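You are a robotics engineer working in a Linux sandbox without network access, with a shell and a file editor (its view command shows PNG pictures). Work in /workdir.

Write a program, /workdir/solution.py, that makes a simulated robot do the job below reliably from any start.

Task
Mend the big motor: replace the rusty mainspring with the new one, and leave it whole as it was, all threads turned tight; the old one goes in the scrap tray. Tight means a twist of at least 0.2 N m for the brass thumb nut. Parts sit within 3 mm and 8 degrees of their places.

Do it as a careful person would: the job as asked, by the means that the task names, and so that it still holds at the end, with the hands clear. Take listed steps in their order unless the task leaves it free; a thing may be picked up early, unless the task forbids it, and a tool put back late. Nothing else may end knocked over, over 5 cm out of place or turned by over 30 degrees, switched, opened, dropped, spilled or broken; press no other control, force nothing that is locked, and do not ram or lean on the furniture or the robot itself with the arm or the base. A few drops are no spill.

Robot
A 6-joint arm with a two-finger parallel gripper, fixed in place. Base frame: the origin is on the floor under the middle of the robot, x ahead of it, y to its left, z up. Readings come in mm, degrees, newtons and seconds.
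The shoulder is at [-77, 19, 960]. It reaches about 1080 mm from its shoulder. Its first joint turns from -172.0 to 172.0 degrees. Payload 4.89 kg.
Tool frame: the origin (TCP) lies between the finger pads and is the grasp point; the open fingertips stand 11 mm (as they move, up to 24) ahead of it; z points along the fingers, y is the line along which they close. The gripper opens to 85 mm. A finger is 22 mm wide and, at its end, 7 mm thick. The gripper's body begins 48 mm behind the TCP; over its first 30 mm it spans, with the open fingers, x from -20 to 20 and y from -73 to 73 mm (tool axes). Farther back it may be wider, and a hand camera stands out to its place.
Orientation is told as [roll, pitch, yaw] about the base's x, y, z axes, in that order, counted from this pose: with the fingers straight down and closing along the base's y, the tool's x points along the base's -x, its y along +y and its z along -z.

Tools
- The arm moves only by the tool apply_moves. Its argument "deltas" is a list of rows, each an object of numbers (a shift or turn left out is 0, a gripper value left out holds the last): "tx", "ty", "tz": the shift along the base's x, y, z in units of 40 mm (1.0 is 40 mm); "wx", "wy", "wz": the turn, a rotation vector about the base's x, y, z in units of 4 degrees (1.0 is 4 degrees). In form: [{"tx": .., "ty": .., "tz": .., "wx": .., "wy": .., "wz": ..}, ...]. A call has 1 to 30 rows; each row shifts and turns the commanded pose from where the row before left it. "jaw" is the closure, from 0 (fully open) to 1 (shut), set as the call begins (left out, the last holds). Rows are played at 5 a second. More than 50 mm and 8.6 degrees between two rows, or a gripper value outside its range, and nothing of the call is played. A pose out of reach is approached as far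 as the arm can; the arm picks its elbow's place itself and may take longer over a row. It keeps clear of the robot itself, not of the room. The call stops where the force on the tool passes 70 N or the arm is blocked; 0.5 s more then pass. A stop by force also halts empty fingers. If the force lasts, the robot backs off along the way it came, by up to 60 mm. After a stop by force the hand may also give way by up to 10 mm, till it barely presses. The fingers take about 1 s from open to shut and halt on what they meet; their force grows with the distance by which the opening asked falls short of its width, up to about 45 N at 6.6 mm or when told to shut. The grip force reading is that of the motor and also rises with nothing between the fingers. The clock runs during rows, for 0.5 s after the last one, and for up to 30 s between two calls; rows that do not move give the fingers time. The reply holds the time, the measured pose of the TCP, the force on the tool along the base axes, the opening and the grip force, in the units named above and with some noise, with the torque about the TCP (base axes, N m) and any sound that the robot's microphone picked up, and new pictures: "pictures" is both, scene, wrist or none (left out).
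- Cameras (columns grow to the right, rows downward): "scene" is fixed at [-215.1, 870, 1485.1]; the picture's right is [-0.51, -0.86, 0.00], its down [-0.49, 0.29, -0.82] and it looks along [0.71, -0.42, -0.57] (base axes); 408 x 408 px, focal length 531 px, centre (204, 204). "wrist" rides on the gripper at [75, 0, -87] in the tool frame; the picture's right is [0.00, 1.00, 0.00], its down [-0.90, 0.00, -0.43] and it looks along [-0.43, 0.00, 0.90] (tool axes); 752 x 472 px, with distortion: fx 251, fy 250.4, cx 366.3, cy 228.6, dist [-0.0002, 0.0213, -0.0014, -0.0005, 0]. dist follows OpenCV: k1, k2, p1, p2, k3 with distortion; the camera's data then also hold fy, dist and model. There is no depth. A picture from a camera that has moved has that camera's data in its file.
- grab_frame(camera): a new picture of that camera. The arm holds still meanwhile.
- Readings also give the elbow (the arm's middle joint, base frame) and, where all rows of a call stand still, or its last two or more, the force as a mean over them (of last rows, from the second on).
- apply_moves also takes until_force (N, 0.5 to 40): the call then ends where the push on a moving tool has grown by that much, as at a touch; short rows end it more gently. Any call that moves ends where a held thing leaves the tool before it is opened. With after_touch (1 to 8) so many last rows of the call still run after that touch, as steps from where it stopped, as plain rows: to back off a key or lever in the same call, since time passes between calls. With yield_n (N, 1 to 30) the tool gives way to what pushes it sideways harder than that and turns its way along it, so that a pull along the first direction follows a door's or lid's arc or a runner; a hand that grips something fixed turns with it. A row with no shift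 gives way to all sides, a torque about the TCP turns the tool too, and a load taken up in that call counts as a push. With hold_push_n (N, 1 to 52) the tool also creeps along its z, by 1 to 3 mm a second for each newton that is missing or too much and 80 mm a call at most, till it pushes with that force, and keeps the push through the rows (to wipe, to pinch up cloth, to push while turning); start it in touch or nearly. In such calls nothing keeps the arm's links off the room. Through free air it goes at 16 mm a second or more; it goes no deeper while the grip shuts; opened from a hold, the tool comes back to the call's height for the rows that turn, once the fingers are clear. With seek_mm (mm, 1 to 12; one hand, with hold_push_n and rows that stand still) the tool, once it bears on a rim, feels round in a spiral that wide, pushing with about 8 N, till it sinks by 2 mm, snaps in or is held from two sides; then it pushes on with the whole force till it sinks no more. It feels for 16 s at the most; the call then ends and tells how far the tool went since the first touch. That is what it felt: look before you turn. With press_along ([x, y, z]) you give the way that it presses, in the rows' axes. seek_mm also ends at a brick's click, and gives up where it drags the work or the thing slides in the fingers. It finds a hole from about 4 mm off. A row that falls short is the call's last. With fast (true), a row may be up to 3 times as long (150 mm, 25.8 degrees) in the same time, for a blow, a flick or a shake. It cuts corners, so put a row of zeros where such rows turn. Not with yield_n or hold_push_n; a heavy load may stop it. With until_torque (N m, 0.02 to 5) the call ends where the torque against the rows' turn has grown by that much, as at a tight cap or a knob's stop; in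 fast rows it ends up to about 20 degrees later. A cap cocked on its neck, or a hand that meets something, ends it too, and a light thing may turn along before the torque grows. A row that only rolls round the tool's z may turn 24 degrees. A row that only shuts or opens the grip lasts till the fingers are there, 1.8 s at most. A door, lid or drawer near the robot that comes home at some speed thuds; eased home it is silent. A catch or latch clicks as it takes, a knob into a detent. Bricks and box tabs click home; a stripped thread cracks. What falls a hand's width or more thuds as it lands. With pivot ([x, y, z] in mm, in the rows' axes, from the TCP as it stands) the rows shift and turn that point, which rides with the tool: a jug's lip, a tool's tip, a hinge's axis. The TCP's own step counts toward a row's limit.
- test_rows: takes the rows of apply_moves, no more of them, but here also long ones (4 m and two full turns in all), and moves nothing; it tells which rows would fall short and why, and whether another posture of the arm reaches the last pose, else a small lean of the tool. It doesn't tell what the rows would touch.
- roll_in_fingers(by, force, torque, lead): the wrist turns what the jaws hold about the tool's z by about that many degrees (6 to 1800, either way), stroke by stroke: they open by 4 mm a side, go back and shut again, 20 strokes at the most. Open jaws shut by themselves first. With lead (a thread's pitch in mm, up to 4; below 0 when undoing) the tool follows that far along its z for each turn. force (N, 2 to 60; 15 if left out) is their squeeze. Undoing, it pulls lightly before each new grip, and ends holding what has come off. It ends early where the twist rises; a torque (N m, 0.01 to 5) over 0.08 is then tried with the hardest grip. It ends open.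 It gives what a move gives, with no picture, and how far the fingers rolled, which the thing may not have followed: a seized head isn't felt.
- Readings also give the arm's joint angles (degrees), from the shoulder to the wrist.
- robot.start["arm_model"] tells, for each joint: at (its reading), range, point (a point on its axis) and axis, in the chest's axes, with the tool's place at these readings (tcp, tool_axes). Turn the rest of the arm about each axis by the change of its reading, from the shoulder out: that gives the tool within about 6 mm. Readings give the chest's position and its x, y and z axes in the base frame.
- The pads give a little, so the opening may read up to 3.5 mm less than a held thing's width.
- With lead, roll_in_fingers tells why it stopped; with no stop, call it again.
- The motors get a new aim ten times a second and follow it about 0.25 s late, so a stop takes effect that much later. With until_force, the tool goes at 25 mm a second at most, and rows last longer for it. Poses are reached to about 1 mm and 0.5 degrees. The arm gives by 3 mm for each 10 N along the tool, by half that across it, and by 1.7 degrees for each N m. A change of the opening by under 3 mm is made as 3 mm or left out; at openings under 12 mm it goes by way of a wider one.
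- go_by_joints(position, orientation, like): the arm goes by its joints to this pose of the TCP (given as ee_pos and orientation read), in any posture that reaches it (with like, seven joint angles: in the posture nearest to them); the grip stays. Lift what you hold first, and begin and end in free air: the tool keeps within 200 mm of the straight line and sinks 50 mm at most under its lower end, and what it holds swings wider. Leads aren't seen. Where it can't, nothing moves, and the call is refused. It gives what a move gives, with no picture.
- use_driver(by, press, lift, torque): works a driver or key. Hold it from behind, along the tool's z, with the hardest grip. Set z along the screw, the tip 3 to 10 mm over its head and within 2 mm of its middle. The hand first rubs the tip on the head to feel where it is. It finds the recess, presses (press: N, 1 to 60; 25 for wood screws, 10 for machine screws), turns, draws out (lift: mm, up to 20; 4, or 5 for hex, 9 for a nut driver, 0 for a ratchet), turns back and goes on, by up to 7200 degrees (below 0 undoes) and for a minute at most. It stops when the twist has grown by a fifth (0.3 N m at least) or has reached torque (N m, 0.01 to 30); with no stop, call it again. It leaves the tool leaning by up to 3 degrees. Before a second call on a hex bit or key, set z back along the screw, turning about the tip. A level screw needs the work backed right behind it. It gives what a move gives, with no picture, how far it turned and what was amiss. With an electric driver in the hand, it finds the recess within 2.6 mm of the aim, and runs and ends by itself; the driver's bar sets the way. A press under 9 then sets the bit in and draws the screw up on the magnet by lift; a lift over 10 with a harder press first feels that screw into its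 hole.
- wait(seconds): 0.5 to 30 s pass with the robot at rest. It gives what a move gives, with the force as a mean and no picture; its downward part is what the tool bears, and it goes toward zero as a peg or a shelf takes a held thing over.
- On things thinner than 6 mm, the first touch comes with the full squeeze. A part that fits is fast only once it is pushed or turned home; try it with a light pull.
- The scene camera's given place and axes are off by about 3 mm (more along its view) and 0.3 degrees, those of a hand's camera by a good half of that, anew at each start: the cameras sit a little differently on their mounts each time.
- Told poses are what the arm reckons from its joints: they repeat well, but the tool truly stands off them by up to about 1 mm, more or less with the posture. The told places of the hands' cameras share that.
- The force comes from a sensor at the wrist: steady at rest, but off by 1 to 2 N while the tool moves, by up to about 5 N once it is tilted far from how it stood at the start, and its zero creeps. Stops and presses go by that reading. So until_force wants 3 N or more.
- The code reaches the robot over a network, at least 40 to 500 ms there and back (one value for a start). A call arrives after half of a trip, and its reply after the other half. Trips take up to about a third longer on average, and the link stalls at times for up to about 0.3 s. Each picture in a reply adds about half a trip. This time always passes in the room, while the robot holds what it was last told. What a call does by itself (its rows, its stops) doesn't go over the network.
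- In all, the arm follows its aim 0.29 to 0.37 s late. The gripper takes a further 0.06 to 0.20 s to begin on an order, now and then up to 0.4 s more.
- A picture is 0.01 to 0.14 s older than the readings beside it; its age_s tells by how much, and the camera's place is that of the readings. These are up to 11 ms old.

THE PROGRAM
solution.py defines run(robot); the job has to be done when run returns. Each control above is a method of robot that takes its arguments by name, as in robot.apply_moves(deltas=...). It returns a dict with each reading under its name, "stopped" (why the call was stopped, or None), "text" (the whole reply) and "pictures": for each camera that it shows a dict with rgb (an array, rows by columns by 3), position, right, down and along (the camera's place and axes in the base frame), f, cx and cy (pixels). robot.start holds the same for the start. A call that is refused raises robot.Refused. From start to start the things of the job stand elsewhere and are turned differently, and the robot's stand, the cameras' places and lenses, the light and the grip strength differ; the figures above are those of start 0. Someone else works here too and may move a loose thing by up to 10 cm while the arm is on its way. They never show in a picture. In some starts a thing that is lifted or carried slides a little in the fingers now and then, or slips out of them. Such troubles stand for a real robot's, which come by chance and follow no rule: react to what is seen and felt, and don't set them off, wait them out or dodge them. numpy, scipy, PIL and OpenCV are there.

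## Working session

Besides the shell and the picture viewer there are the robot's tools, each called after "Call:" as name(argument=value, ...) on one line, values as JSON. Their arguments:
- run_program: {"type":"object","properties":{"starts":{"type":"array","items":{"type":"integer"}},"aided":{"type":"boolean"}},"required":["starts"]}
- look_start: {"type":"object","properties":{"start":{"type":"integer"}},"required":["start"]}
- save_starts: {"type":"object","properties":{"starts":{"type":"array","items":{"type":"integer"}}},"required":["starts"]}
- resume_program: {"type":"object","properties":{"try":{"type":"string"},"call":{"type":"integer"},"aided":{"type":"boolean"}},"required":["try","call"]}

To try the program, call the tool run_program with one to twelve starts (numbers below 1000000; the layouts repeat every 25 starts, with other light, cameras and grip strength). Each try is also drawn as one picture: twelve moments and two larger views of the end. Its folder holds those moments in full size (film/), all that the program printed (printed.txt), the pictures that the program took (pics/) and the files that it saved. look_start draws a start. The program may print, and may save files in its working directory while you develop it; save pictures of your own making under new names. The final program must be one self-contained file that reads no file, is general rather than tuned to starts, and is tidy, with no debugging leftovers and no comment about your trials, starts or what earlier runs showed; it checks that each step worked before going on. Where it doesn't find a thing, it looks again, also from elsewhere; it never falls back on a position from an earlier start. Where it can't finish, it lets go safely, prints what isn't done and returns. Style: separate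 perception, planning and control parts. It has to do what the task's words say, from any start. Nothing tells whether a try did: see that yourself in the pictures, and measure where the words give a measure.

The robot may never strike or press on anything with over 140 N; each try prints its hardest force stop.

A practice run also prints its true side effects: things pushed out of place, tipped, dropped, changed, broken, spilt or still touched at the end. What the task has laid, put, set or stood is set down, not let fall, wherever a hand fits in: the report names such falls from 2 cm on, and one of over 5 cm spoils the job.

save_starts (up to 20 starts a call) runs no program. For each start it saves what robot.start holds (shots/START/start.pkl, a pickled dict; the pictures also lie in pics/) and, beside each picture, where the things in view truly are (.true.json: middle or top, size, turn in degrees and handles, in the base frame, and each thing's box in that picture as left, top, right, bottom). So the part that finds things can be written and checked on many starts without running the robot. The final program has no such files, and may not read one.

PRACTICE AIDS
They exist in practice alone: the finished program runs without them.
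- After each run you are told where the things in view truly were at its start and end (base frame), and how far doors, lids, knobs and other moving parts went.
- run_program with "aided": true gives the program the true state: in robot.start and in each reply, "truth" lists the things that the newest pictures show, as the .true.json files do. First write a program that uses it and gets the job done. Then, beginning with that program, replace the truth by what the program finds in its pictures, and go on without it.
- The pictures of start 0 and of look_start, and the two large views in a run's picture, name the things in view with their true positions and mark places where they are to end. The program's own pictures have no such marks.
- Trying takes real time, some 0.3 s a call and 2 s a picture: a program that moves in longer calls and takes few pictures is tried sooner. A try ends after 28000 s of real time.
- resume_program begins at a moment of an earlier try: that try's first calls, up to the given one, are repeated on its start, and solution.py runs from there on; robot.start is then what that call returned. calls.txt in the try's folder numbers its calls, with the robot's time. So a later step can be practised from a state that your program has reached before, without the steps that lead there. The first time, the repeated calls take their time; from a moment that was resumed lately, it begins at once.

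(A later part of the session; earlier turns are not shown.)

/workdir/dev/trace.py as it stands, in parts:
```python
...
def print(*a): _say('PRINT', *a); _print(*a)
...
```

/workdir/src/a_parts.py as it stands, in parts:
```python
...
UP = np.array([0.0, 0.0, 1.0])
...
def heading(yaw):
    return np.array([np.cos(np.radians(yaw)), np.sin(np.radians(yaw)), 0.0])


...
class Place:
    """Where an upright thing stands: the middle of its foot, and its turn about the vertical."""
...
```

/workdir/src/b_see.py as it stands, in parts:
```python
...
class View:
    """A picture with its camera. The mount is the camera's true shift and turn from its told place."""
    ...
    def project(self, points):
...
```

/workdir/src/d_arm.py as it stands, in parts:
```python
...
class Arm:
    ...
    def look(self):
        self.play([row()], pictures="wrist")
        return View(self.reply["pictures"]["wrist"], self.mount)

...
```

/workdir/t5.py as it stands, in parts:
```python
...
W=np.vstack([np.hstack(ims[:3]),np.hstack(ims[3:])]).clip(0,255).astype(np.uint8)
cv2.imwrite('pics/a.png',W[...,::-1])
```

View /workdir/runs/015_start0/film.png

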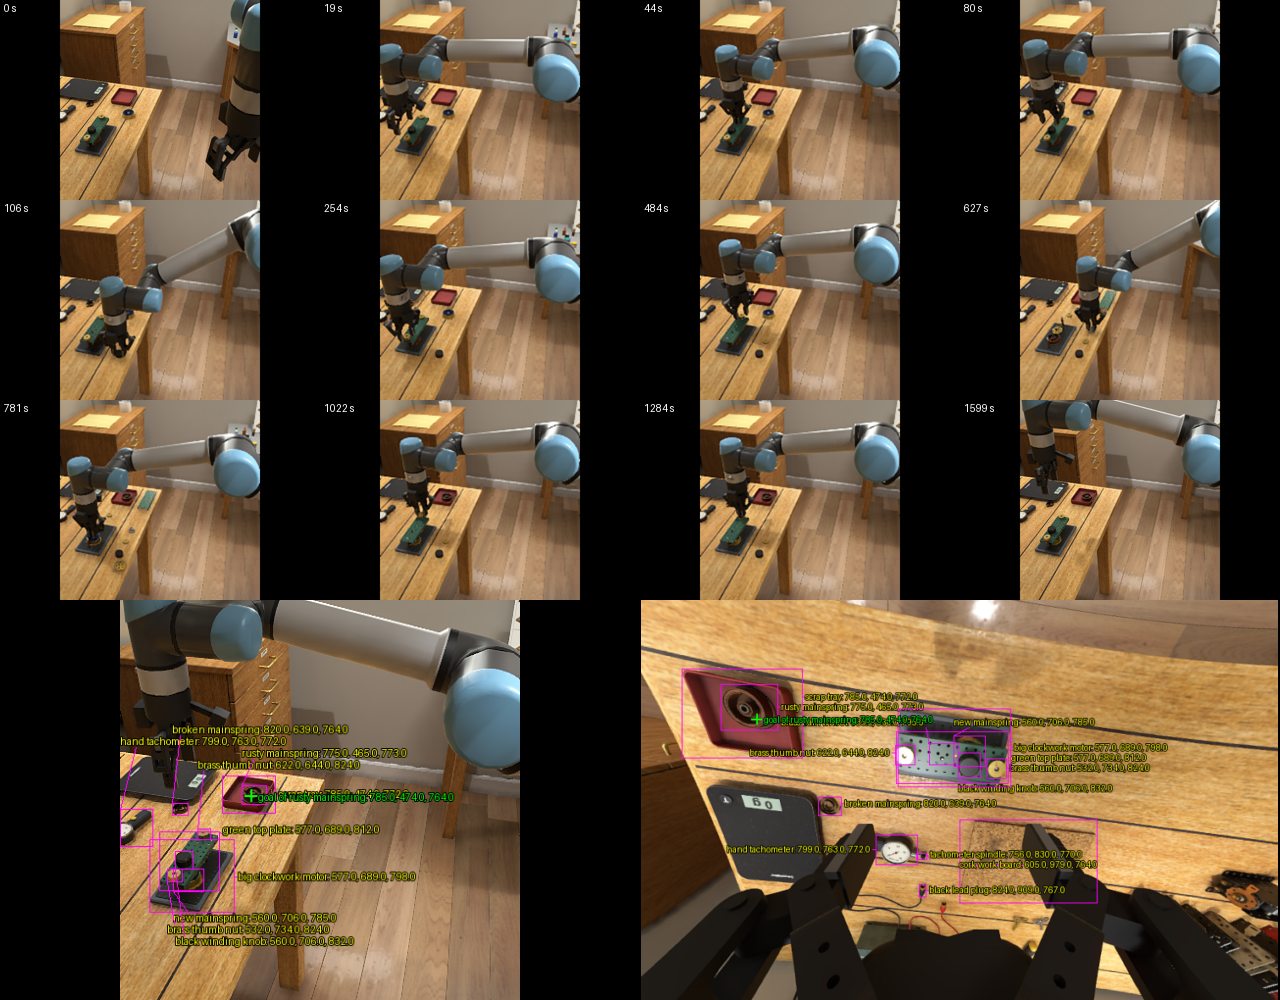

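```bash
cd /workdir; cut -c1-190 runs/015_start0/trace.txt
```

```text
   4     8s   sight_motor ( (570.0 695.0 760.0 y135.00)) -> (576.3 688.0 760.0 y-44.89)
  14    32s   fit_mount ((     ) (576.3 688.0 760.0 y-44.89)) -> ([1.0, 0.4, 0.2, -0.1, 0.1, 0.1] (576.1 690.1 756.9 y-44.98))
  19    44s     feel ([-0.0, -0.0, -24.0] 4.00 1.00) True [599.0, 667.1, 841.6]  w 8.2
  20    46s   feel_top ( top plate (576.1 690.1 802.9 y-44.98)) -> 3.17
  25    56s   sight_tray ( [576.1, 690.1, 760.1]) -> None
  27    61s   sight_tray ( [576.1, 690.1, 760.1]) -> (771.7 464.9 760.1 y135.41)
  29    65s   sight_tray ( [576.1, 690.1, 760.1]) -> (782.6 473.8 760.1 y135.21)
  29    65s > find ( new mainspring)
  31    68s   sight_tray ( [576.1, 690.1, 760.1]) -> None
  33    73s    sight new mainspring score 0.89 moved [0.9, -0.5, 0.0] yaw 0.00 TRUE d=[0.0, 0.4, -0.1] tilt 0 yaw -103.0
  33    73s > take_off ( winding knob)
  35    77s   motor (575.6 690.3 760.1 y-45.01)
  46    95s     ! heard: pop
  46    95s     feel ([0.0, 0.0, 26.0] 30.00 3.00) False [559.2, 706.7, 873.9] foot (559.2 707.6 847.7 y-45.11) w 29.9
  46    95s > park ()
  46    95s   choose_spot (winding knob (575.6 690.3 760.1 y-45.01) ) -> (448.3 647.9 760.1 y-45.01)
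  49   102s     feel ([-0.0, -0.0, -37.0] 4.00 4.00) False [449.0, 646.6, 793.7] foot (449.1 647.7 767.5 y-44.61) w 29.9
  50   106s     feel ([-0.0, -0.0, -18.0] 4.00 1.00) True [448.9, 646.8, 786.3] foot (449.1 647.9 760.1 y-44.61) w 29.9
  52   110s > find ( winding knob)
  55   114s    sight winding knob score 0.81 moved [0.6, -1.0, 0.0] yaw 0.00 TRUE d=[0.3, 0.2, -0.6] tilt 0 yaw -45.0
  55   114s > take_off ( first thumb nut)
  57   117s   motor (576.1 690.0 760.1 y-44.92)
  60   187s     roll -780.0  [530.3, 734.2, 845.3] [-0.7, 0.0, -164.5] 37.7
  62   254s     roll -780.0  [530.5, 734.7, 848.0] [0.6, -0.5, -165.2] 37.7
  64   320s     roll -780.0 it has come off its thread and is still held [530.5, 734.6, 855.7] [0.3, -0.7, -165.4] 24.8
  65   322s     feel ([0.0, 0.0, 17.5] 12.00 3.00) False [530.6, 734.7, 873.2] foot (530.6 734.7 848.1 y14.60) w 24.8
  65   322s > park ()
  65   322s   choose_spot (first thumb nut (576.1 690.0 760.1 y-44.92) ) -> (498.4 598.0 760.1 y-44.92)
  68   330s     feel ([-0.0, -0.0, -37.0] 4.00 4.00) False [498.3, 597.9, 793.8] foot (498.8 597.8 768.7 y-45.40) w 24.8
  69   332s     feel ([-0.0, -0.0, -18.0] 4.00 1.00) True [497.9, 598.0, 786.9] foot (498.3 597.9 761.8 y-45.40) w 24.8
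  71   337s > find ( first thumb nut)
  74   341s    sight first thumb nut score 0.79 moved [0.5, 0.3, 0.0] yaw 0.00 TRUE d=[0.2, -0.2, -0.6] tilt 0 yaw 74.0
  74   341s > take_off ( second thumb nut)
  76   344s   motor (576.3 689.8 760.1 y-44.94)
  79   416s     roll -780.0  [620.2, 644.8, 845.5] [0.1, -0.1, -164.5] 37.7
  81   484s     roll -780.0  [620.3, 644.6, 849.1] [0.4, -0.5, -164.8] 37.7
  83   534s     roll -600.0 it has come off its thread and is still held [620.9, 644.9, 856.6] [0.1, -0.4, -165.0] 24.8
  84   536s     feel ([0.0, 0.0, 16.6] 12.00 3.00) False [620.6, 644.8, 873.6] foot (620.6 644.8 848.5 y15.00) w 24.8
  84   536s > park ()
  84   536s   choose_spot (second thumb nut (576.3 689.8 760.1 y-44.94) ) -> (689.5 590.9 760.1 y-44.94)
  87   544s     feel ([-0.0, -0.0, -37.0] 4.00 4.00) False [688.7, 590.6, 793.3] foot (689.0 590.6 768.2 y-45.20) w 24.8
  88   547s     feel ([-0.0, -0.0, -18.0] 4.00 1.00) True [688.9, 590.8, 787.6] foot (689.2 590.8 762.5 y-45.20) w 24.8
  90   551s > find ( second thumb nut)
  93   555s    sight second thumb nut score 0.64 moved [0.4, 0.4, 0.0] yaw 0.00 TRUE d=[0.4, -0.2, -0.6] tilt 0 yaw -104.0
  93   555s > take_off ( top plate)
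  95   559s   motor (578.2 688.3 760.1 y-44.97)
 102   575s     feel ([0.0, 0.0, 42.0] 12.00 3.00) False [577.8, 688.4, 869.8] foot (578.3 688.6 848.6 y-44.97) w 50.7
 102   575s > park ()
 102   575s   choose_spot (top plate (578.2 688.3 760.1 y-44.97) ) -> (712.7 384.3 760.1 y-44.97)
 105   584s     feel ([-0.0, -0.0, -37.0] 4.00 4.00) False [712.2, 383.6, 789.1] foot (712.5 383.9 767.9 y-44.97) w 50.7
 106   586s     feel ([-0.0, -0.0, -18.0] 4.00 1.00) True [712.5, 383.5, 786.3] foot (712.7 383.9 765.1 y-44.87) w 50.7
 108   590s > find ( top plate)
 111   594s    sight top plate score 0.86 moved [-2.0, 1.9, 0.0] yaw -0.02 TRUE d=[0.2, -0.7, -0.1] tilt 0 yaw -45.0
 111   594s > take_off ( ratchet wheel)
 113   601s   motor (576.2 689.9 760.1 y-44.97)
 119   616s     feel ([0.0, 0.0, 54.3] 12.00 3.00) False [558.9, 706.9, 880.2] foot (559.3 706.9 848.0 y-44.97) w 16.0
 119   616s > park ()
 119   616s   choose_spot (ratchet wheel (576.2 689.9 760.1 y-44.97) ) -> (548.0 548.5 760.1 y-44.97)
 122   624s     feel ([-0.0, -0.0, -37.0] 4.00 4.00) False [547.4, 548.2, 799.9] foot (547.9 548.5 767.7 y-44.96) w 16.0
 123   627s     feel ([-0.0, -0.0, -18.0] 4.00 1.00) True [547.2, 548.3, 792.0] foot (547.7 548.6 759.8 y-44.97) w 16.0
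 125   631s > find ( ratchet wheel)
 128   636s    sight ratchet wheel score 0.67 moved [0.7, -0.2, 0.0] yaw 0.00 TRUE d=[-0.4, -0.4, 0.1] tilt 0 yaw -45.0
 128   636s > take_off ( train wheel)
 130   639s   motor (576.1 690.1 760.1 y-44.99)
 142   663s     feel ([0.0, 0.0, 72.3] 12.00 3.00) False [584.3, 680.9, 896.4] foot (584.8 681.5 847.8 y-44.99) w 13.9
 142   663s > park ()
 142   663s   choose_spot (train wheel (576.1 690.1 760.1 y-44.99) ) -> (385.1 668.9 760.1 y-44.99)
 145   671s     feel ([-0.0, -0.0, -37.0] 4.00 4.00) False [384.8, 668.2, 817.3] foot (385.1 669.0 768.7 y-44.99) w 13.9
 146   674s     feel ([-0.0, -0.0, -18.0] 4.00 1.00) True [384.8, 668.3, 808.7] foot (385.1 669.1 760.1 y-44.99) w 13.9
 148   678s > find ( train wheel)
 151   683s    sight train wheel score 0.60 moved [0.2, -0.1, 0.0] yaw 0.00 TRUE d=[-0.3, -0.0, 0.2] tilt 0 yaw -45.0
 151   683s > scrap ( rusty mainspring)
 153   686s   motor (576.0 690.1 760.1 y-44.98)
 158   702s     feel ([0.0, 0.0, 72.3] 12.00 3.00) False [558.9, 707.0, 873.0] foot (559.2 707.5 848.6 y-44.98) w 52.0
 160   707s   sight_tray ( [782.6, 473.8, 760.1] 215) -> (774.6 464.9 760.1 y135.25)
 160   707s   choose_scrap_pose ( (774.6 464.9 760.1 y135.25)) -> [774.2 465.2 788.5 y45.2 l0]
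 163   714s     feel ([-0.0, -0.0, -32.0] 4.00 4.00) False [773.9, 465.1, 796.4] foot (774.4 464.8 772.0 y-134.68) w 52.0
 164   717s     feel ([-0.0, -0.0, -18.0] 4.00 1.00) True [774.2, 465.4, 788.2] foot (774.7 465.1 763.8 y-134.68) w 52.0
 169   725s   sight_tray ( [774.6, 464.9, 760.1] 262) -> (783.5 474.0 760.1 y134.92)
 170   727s    sight rusty mainspring score 0.87 moved [-0.4, 0.6, 0.0] yaw 0.00 TRUE d=[0.7, -0.7, -0.1] tilt 0 yaw -135.0
 170   727s > put_on ( new mainspring)
 172   732s   motor (575.8 690.0 760.1 y-44.97)
 172   732s > find ( new mainspring)
 174   737s    sight new mainspring score 0.90 moved [-0.0, 0.1, 0.0] yaw 0.00 TRUE d=[0.1, 0.3, -0.1] tilt 0 yaw -103.0
 174   737s   choose_grasp (new mainspring (652.9 513.7 760.1 y-44.98) (575.8 690.0 760.1 y-44.97) ) -> [652.9 513.7 784.8 y135.0 l0]
 177   745s    sight new mainspring score 0.74 moved [-0.8, 0.5, 0.0] yaw 0.00 TRUE d=[0.8, -0.2, -0.1] tilt 0 yaw -103.0
 179   748s    sight new mainspring score 0.75 moved [1.0, 0.4, 0.0] yaw 0.00 TRUE d=[-0.1, -0.6, -0.1] tilt 0 yaw -103.0
 179   748s   measure_hold () -> 1.05
 183   756s    sight new mainspring score 0.64 moved [0.2, 0.2, 0.0] yaw 0.00 TRUE d=[-0.3, -0.4, 0.0] tilt 0 yaw -103.0
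 183   756s   measure_hold () -> 0.31
 189   769s     feel ([-0.0, -0.0, -67.2] 5.00 2.00) True [558.7, 706.1, 802.0] foot (559.1 707.2 776.2 y-45.10) w 52.0
 196   784s     feel ([-0.0, -0.0, -10.0] 4.00 1.00) True [559.4, 706.9, 817.5]  w 8.5
 197   786s   feel_top ( new mainspring (558.9 707.0 775.8 y-44.97)) -> 0.20
 197   786s > put_on ( train wheel)
 199   788s   motor (576.1 690.0 760.1 y-45.00)
 199   788s > find ( train wheel)
 201   793s    sight train wheel score 0.60 moved [0.1, -0.3, 0.0] yaw 0.00 TRUE d=[-0.3, 0.3, 0.2] tilt 0 yaw -45.0
 201   793s   choose_grasp (train wheel (385.3 668.7 760.1 y-44.99) (576.1 690.0 760.1 y-45.00) ) -> [385.3 668.7 808.1 y135.0 l0]
 208   804s    sight train wheel score 0.54 moved [0.0, 0.6, 0.0] yaw 0.00 TRUE d=[-0.4, -0.3, 0.2] tilt 0 yaw -45.0
 210   808s    sight train wheel score 0.38 moved [0.5, 0.4, 0.0] yaw 0.00 TRUE d=[0.1, -0.7, 0.2] tilt 1 yaw -45.0
 210   808s   measure_hold () -> 0.61
 214   816s    sight train wheel score 0.33 moved [-0.3, 0.1, 0.0] yaw 0.00 TRUE d=[-0.1, -0.7, 0.2] tilt 1 yaw -45.0
 214   816s   measure_hold () -> 0.29
 220   828s     feel ([-0.0, -0.0, -53.8] 5.00 2.00) True [584.5, 680.1, 824.5] foot (584.8 681.3 775.8 y-45.00) w 13.9
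 227   842s     feel ([-0.0, -0.0, -10.0] 4.00 1.00) True [584.6, 680.6, 837.1]  w 9.9
 228   844s   feel_top ( train wheel (584.9 681.1 775.8 y-45.00)) -> 0.30
 228   844s > put_on ( ratchet wheel)
 230   847s   motor (575.9 690.0 760.1 y-44.96)
 230   847s > find ( ratchet wheel)
 232   852s    sight ratchet wheel score 0.75 moved [0.3, 0.3, 0.0] yaw 0.00 TRUE d=[-0.7, -0.7, 0.1] tilt 0 yaw -45.0
 232   852s   choose_grasp (ratchet wheel (548.7 548.7 760.1 y-44.97) (575.9 690.0 760.1 y-44.96) ) -> [548.7 548.7 791.6 y135.0 l0]
 236   860s    sight ratchet wheel score 0.62 moved [-0.2, 0.2, 0.0] yaw 0.00 TRUE d=[-0.5, -0.9, 0.1] tilt 0 yaw -45.0
 238   864s    sight ratchet wheel score 0.51 moved [0.3, 1.3, 0.0] yaw 0.00 TRUE d=[0.2, -1.2, 0.1] tilt 0 yaw -45.0
 238   864s   measure_hold () -> 1.36
 242   872s    sight ratchet wheel score 0.47 moved [-0.1, -0.4, 0.0] yaw 0.00 TRUE d=[0.8, -0.7, 0.7] tilt 1 yaw -45.0
 242   872s   measure_hold () -> 0.42
 248   883s     feel ([-0.0, -0.0, -49.2] 5.00 2.00) True [559.0, 706.2, 825.2] foot (558.8 707.2 793.9 y-44.97) w 16.0
 255   896s     feel ([-0.0, -0.0, -10.0] 4.00 1.00) True [558.8, 707.4, 837.1]  w 9.5
 256   898s   feel_top ( ratchet wheel (559.0 707.0 793.8 y-44.96)) -> 0.10
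 256   898s > put_on ( top plate)
 258   901s   motor (576.3 690.0 760.1 y-44.96)
 258   901s > find ( top plate)
 260   907s    sight top plate score 0.87 moved [0.4, -0.1, 0.0] yaw -0.04 TRUE d=[-0.1, -0.7, -0.1] tilt 0 yaw -45.0
 260   907s   choose_grasp (top plate (711.1 385.7 760.1 y-45.02) (576.3 690.0 760.1 y-44.96) ) -> [711.1 385.7 781.5 y135.0 l0]
 263   917s    sight top plate score 0.84 moved [-0.1, 0.4, 0.0] yaw 0.01 TRUE d=[-0.0, -1.1, -0.1] tilt 0 yaw -45.0
 265   922s    sight top plate score 0.82 moved [0.7, 0.7, 0.0] yaw -0.00 TRUE d=[0.4, -0.8, -0.1] tilt 0 yaw -45.0
 265   922s   measure_hold () -> 0.95
 269   933s    sight top plate score 0.58 moved [-0.3, -0.0, 0.0] yaw 0.08 TRUE d=[0.1, -1.2, 0.0] tilt 0 yaw -45.0
 269   933s   measure_hold () -> 0.31
 275   943s     feel ([-0.0, -0.0, -8.7] 5.00 2.00) False [576.2, 688.8, 842.5] foot (576.1 689.8 820.6 y-44.94) w 50.7
 281   952s     feel ([-0.0, -0.0, -18.0] 5.00 2.00) True [575.9, 688.7, 827.9] foot (575.8 689.6 806.0 y-44.94) w 50.7
 288   965s     feel ([-0.0, -0.0, -10.0] 4.00 1.00) True [599.7, 667.1, 841.6]  w 9.9
 289   967s   feel_top ( top plate (576.3 690.0 806.1 y-44.96)) -> 0.00
 289   967s > put_on ( second thumb nut)
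 291   970s   motor (578.0 688.1 760.1 y-44.94)
 291   970s > find ( second thumb nut)
 293   975s    sight second thumb nut score 0.64 moved [0.2, -0.0, 0.0] yaw 0.00 TRUE d=[0.2, -0.2, -0.6] tilt 0 yaw -104.0
 293   975s   choose_grasp (second thumb nut (689.8 591.2 760.1 y-44.94) (578.0 688.1 760.1 y-44.94) ) -> [689.8 591.2 785.2 y135.1 l0]
 301   988s    sight second thumb nut score 0.70 moved [-0.7, 0.7, 0.0] yaw 0.00 TRUE d=[0.8, -0.9, -0.6] tilt 0 yaw -104.0
 303   991s    sight second thumb nut score 0.63 moved [0.9, 1.0, 0.0] yaw 0.00 TRUE d=[0.0, -0.8, 0.4] tilt 0 yaw -103.0
 303   991s   measure_hold () -> 1.36
 307   999s    sight second thumb nut score 0.47 moved [0.2, 0.4, 0.0] yaw 0.00 TRUE d=[-0.0, -0.9, 0.4] tilt 0 yaw -103.0
 307   999s   measure_hold () -> 0.44
 310  1003s     feel ([-0.0, -0.0, -16.6] 5.00 2.00) True [623.2, 641.3, 852.4] foot (623.1 643.3 827.0 y-44.94) w 24.8
 312  1006s     feel ([-0.0, -0.0, -15.5] 5.00 2.00) True [623.2, 641.4, 852.6] foot (623.1 643.4 827.2 y-44.94) w 24.8
 319  1014s     feel ([-0.0, -0.0, -15.9] 5.00 2.00) True [623.7, 640.5, 852.5] foot (623.6 642.5 827.1 y-44.94) w 24.8
 322  1018s     feel ([-0.0, -0.0, -15.3] 5.00 2.00) True [624.1, 641.4, 852.2] foot (624.0 643.4 826.8 y-44.94) w 24.8
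 326  1024s     feel ([-0.0, -0.0, -15.3] 5.00 2.00) True [623.4, 642.0, 852.4] foot (623.3 644.0 827.0 y-44.94) w 24.8
 333  1032s     feel ([-0.0, -0.0, -15.2] 5.00 2.00) True [622.3, 641.8, 852.4] foot (622.2 643.8 827.0 y-44.94) w 24.8
 340  1041s     feel ([-0.0, -0.0, -16.2] 5.00 2.00) True [621.9, 641.3, 852.5] foot (621.8 643.3 827.1 y-44.94) w 24.8
 343  1045s     feel ([-0.0, -0.0, -15.5] 5.00 2.00) True [623.4, 640.6, 852.2] foot (623.3 642.6 826.8 y-44.94) w 24.8
 349  1053s     feel ([-0.0, -0.0, -15.2] 5.00 2.00) True [623.9, 640.5, 852.6] foot (623.8 642.5 827.2 y-44.94) w 24.8
 354  1059s     feel ([-0.0, -0.0, -15.7] 5.00 2.00) True [623.9, 642.0, 852.4] foot (623.8 644.0 827.0 y-44.94) w 24.8
 361  1068s     feel ([-0.0, -0.0, -15.3] 5.00 2.00) True [623.6, 641.6, 852.5] foot (623.5 643.6 827.1 y-44.94) w 24.8
 368  1077s     feel ([-0.0, -0.0, -15.1] 5.00 2.00) True [622.2, 643.7, 849.9] foot (622.3 645.8 824.5 y-44.94) w 24.8
 368  1077s > screw_down ( second thumb nut)
 369  1144s     roll 1080.0  [620.4, 644.6, 847.3] [-0.1, -0.8, -44.7] 37.7
 371  1218s     roll 1080.0  [621.1, 644.5, 844.7] [-1.1, -0.4, -45.1] 37.1
 373  1252s     roll 274.0 the twist at the wrist rose to the torque asked for [620.9, 644.2, 844.0] [0.3, 0.1, 39.3] 37.1
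 387  1274s     twists [0.0, 0.0, 0.0, 0.08, 0.17, 0.24, 0.33, 0.41, 0.43, 0.25]
 392  1284s     feel ([-0.0, -0.0, -10.0] 4.00 1.00) True [622.4, 643.0, 854.5]  w 8.8
 393  1285s   feel_top ( second thumb nut (623.0 643.3 818.1 y-44.94)) -> -0.10
 393  1285s > put_on ( first thumb nut)
 395  1288s   motor (576.8 689.3 760.1 y-44.95)
 395  1288s > find ( first thumb nut)
 397  1293s    sight first thumb nut score 0.79 moved [-0.0, -0.0, 0.0] yaw 0.00 TRUE d=[0.2, -0.2, -0.6] tilt 0 yaw 74.0
 397  1293s   choose_grasp (first thumb nut (498.8 598.2 760.1 y-44.92) (576.8 689.3 760.1 y-44.95) ) -> [498.8 598.2 785.2 y135.1 l0]
 405  1306s    sight first thumb nut score 0.71 moved [-0.2, 0.7, 0.0] yaw 0.00 TRUE d=[0.4, -0.9, -0.6] tilt 0 yaw 74.0
 407  1310s    sight first thumb nut score 0.59 moved [0.7, 0.9, 0.0] yaw 0.00 TRUE d=[0.8, -0.8, 0.4] tilt 0 yaw 74.0
 407  1310s   measure_hold () -> 1.16
 411  1317s    sight first thumb nut score 0.59 moved [-0.0, 0.0, 0.0] yaw 0.00 TRUE d=[0.6, -1.2, -0.4] tilt 0 yaw 74.0
 411  1317s   measure_hold () -> 0.03
 417  1325s     feel ([-0.0, -0.0, -16.1] 5.00 2.00) True [531.3, 733.7, 849.3] foot (531.7 734.5 823.9 y-44.92) w 24.8
 417  1325s > screw_down ( first thumb nut)
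 418  1392s     roll 1080.0  [531.2, 733.8, 847.3] [0.4, -0.6, -45.0] 37.7
 420  1465s     roll 1080.0  [531.1, 733.7, 844.6] [0.2, 0.4, -44.8] 37.7
 422  1487s     roll 26.0 the twist at the wrist rose to the torque asked for [532.3, 733.4, 845.2] [0.2, -0.2, 157.0] 37.1
 443  1514s     twists [0.01, 0.02, 0.01, 0.14, 0.13, 0.12, 0.21, 0.27, 0.31, 0.34, 0.36, 0.4, 0.09]
 448  1524s     feel ([-0.0, -0.0, -10.0] 4.00 1.00) True [532.5, 734.4, 854.5]  w 8.8
 449  1525s   feel_top ( first thumb nut (531.8 734.1 818.1 y-44.95)) -> -0.10
 449  1525s > put_on ( winding knob)
 451  1528s   motor (576.5 689.7 760.1 y-45.00)
 451  1528s > find ( winding knob)
 453  1533s    sight winding knob score 0.78 moved [-0.3, 0.1, 0.0] yaw 0.00 TRUE d=[0.6, 0.0, -0.6] tilt 0 yaw -45.0
 453  1533s   choose_grasp (winding knob (449.4 647.0 760.1 y-45.01) (576.5 689.7 760.1 y-45.00) ) -> [449.4 647.0 785.8 y135.0 l0]
 460  1545s    sight winding knob score 0.72 moved [-0.1, 0.5, 0.0] yaw 0.00 TRUE d=[0.7, -0.5, -0.6] tilt 0 yaw -45.0
 462  1548s    sight winding knob score 0.67 moved [0.6, 0.4, 0.0] yaw 0.00 TRUE d=[0.1, -0.9, 0.4] tilt 0 yaw -45.0
 462  1548s   measure_hold () -> 0.69
 466  1556s    sight winding knob score 0.55 moved [0.0, -0.5, 0.0] yaw 0.00 TRUE d=[-0.2, -0.6, -0.3] tilt 0 yaw -45.0
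 466  1556s   measure_hold () -> 0.46
 472  1564s     feel ([-0.0, -0.0, -21.5] 5.00 2.00) True [559.1, 706.6, 849.3] foot (559.9 706.9 823.4 y-45.01) w 29.9
 474  1570s     ! heard: snap
 474  1570s     feel ([-0.0, -0.0, -16.0] 34.00 1.00) False [559.1, 706.2, 848.3] foot (559.9 706.5 822.4 y-45.21) w 29.9
 489  1593s     feel ([-0.0, -0.0, -10.0] 4.00 1.00) True [559.0, 706.3, 864.8]  w 9.5
 490  1594s   feel_top ( winding knob (559.6 706.7 822.1 y-45.00)) -> 0.20
 490  1594s PRINT The motor is mended.
 490  1594s > recover ()
```

```bash
cd /workdir && cat > tools.py <<'EOF'
import pickle, glob, sys, numpy as np, cv2
src=''.join(open(f).read() for f in sorted(glob.glob('/workdir/src/[a-e]_*.py')))
exec(src)
def load(run):
    d=pickle.load(open(f'/workdir/runs/{run}/out.pkl','rb')); return d
def view(d,i): return View(d['log'][i][2]['pictures']['wrist'], d['mount'])
def montage(ims, cols, out='pics/a.png', labels=None):
    h=max(i.shape[0] for i in ims); w=max(i.shape[1] for i in ims)
    rows=(len(ims)+cols-1)//cols; M=np.zeros((rows*h,cols*w,3),np.uint8)
    for k,i in enumerate(ims):
        i=np.clip(i,0,255).astype(np.uint8).copy()
        if i.ndim==2: i=cv2.cvtColor(i,cv2.COLOR_GRAY2RGB)
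        if labels: cv2.putText(i,str(labels[k]),(3,13),0,0.45,(255,255,255),1)
        M[k//cols*h:k//cols*h+i.shape[0],k%cols*w:k%cols*w+i.shape[1]]=i
    cv2.imwrite('/workdir/'+out,M[...,::-1])
def aligned(v, place, z, half=(110,70), cell=0.35):
    a=np.arange(-half[0],half[0],cell); b=np.arange(-half[1],half[1],cell)
    P=place.foot+z*UP+a[None,:,None]*heading(place.yaw)+b[::-1,None,None]*heading(place.yaw+90)
    px=v.project(P).astype(np.float32)
    return cv2.remap(v.rgb,px[...,0],px[...,1],cv2.INTER_CUBIC)
EOF
cat > t2.py <<'EOF'
from tools import *
d=load('015_start0'); m=Place(np.array([576.1,690.1,760.1]),-44.98)
ims=[];L=[]
for i in (22,95,113,172):
    ims.append(aligned(view(d,i),m,9)); L.append(i)
montage(ims,2,labels=L)
for i in (104,105,106): print(d['log'][i][2]['text'][:600])
EOF
python3 t2.py
```

```text
Traceback (most recent call last):
  File "/workdir/t2.py", line 5, in <module>
    ims.append(aligned(view(d,i),m,9)); L.append(i)
                       ~~~~^^^^^
  File "/workdir/tools.py", line 6, in view
    def view(d,i): return View(d['log'][i][2]['pictures']['wrist'], d['mount'])
                               ~~~~~~~~~~~~~~~~~~~~~~~~~~^^^^^^^^^
KeyError: 'wrist'
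```

View /workdir/pics/a.png

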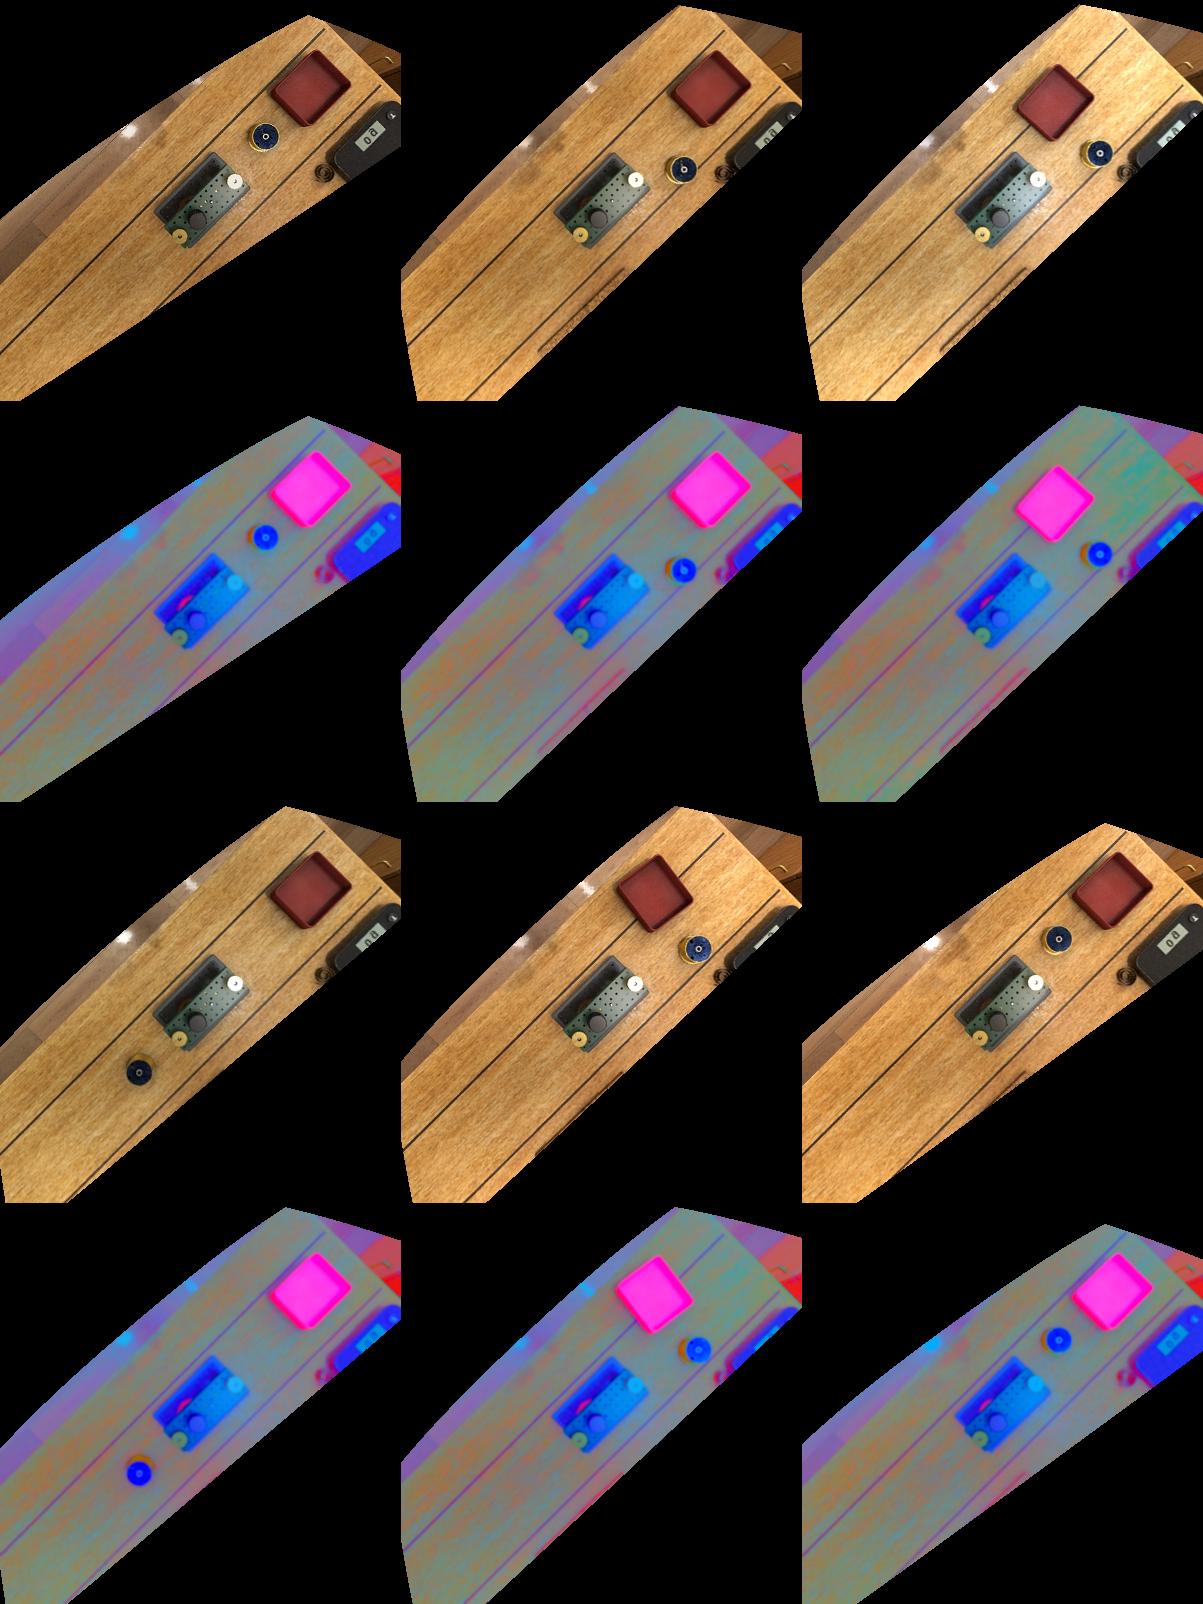

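```bash
cd /workdir && cat > t2.py <<'EOF'
from tools import *
d=load('015_start0'); m=Place(np.array([576.1,690.1,760.1]),-44.98)
print([i for i,l in enumerate(d['log']) if 'wrist' in l[2].get('pictures',{})])
ims=[];L=[]
for i in (35,95,113,172):
    ims.append(aligned(view(d,i),m,9)); L.append(i)
montage(ims,2,labels=L)
for i in (104,105,106): print(d['log'][i][2]['text'][:600])
EOF
python3 t2.py
```

```text
[0, 4, 6, 8, 10, 12, 14, 23, 25, 27, 29, 31, 33, 35, 55, 57, 74, 76, 93, 95, 111, 113, 128, 130, 151, 153, 160, 169, 170, 172, 174, 177, 179, 183, 199, 201, 208, 210, 214, 230, 232, 236, 238, 242, 258, 260, 263, 265, 269, 291, 293, 301, 303, 307, 395, 397, 405, 407, 411, 451, 453, 460, 462, 466]
t: 581.0
ee_pos: [712.3, 383.9, 826.1]
orientation: [0.3, -0.3, 135.0]
force: [0.3, -0.4, -0.8]
moment: [0.04, 0.05, 0.02]
gripper_width: 50.7
grasp_force: 44.0
joint angles: [20.2, 45.5, 0.0, 73.3, 118.4, 89.9, -114.8]
elbow: [342.0, 112.1, 1258.0]
joints allow a turn about the tool's z of: [290.0, -60.0]
chest position: [0.2, -0.0, 960.0]
chest axes: [[1.0, 0.0, -0.0001], [0.0, 1.0, 0.0], [0.0001, 0.0, 1.0]]
t: 583.8
ee_pos: [712.2, 383.6, 789.1]
orientation: [0.4, -0.3, 135.0]
force: [0.5, -0.7, -1.0]
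moment: [0.1, 0.1, 0.02]
gripper_width: 50.7
grasp_force: 44.4
joint angles: [20.2, 48.2, 0.0, 74.5, 122.2, 89.9, -114.8]
elbow: [355.0, 115.9, 1242.8]
joints allow a turn about the tool's z of: [290.0, -60.0]
chest position: [0.1, -0.0, 960.0]
chest axes: [[1.0, 0.0, 0.0], [0.0, 1.0, 0.0], [0.0, 0.0, 1.0]]
t: 586.0
ee_pos: [712.5, 383.5, 786.3]
orientation: [0.4, -0.7, 135.1]
force: [-0.2, -0.2, -0.4]
moment: [-0.02, -0.07, 0.03]
gripper_width: 50.7
grasp_force: 44.6
joint angles: [20.1, 48.5, 0.0, 74.4, 122.2, 89.6, -115.0]
elbow: [355.9, 116.0, 1242.0]
joints allow a turn about the tool's z of: [290.0, -60.0]
chest position: [0.1, -0.0, 960.0]
chest axes: [[1.0, 0.0, 0.0], [0.0, 1.0, 0.0], [0.0, 0.0, 1.0]]
stopped in row 7: the force on the tool changed by as much as was asked; the commanded pose now lies on the row's line, as far along as the tool got
```

View /workdir/pics/a.png

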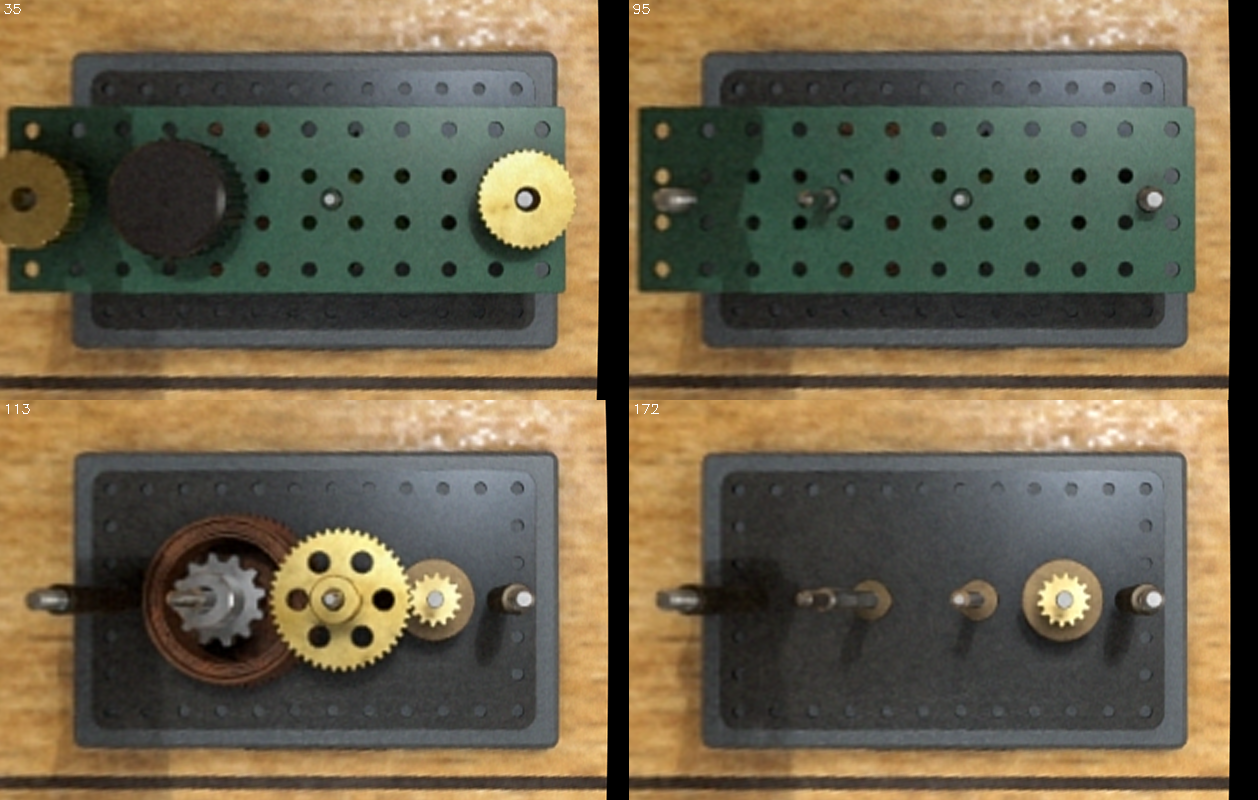

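```bash
cd /workdir && cat > t2.py <<'EOF'
from tools import *
d=load('015_start0'); m=Place(np.array([576.1,690.1,760.1]),-44.98)
ims=[view(d,111).rgb, view(d,160).rgb]
t=Place(np.array([785,475,760.]),-45)
ims+= [np.hstack([aligned(view(d,i),t,24,(75,75),0.4) for i in ii]) for ii in ((27,29),(160,169))]
montage(ims,2)
EOF
python3 t2.py
```

```text
(no output)
```

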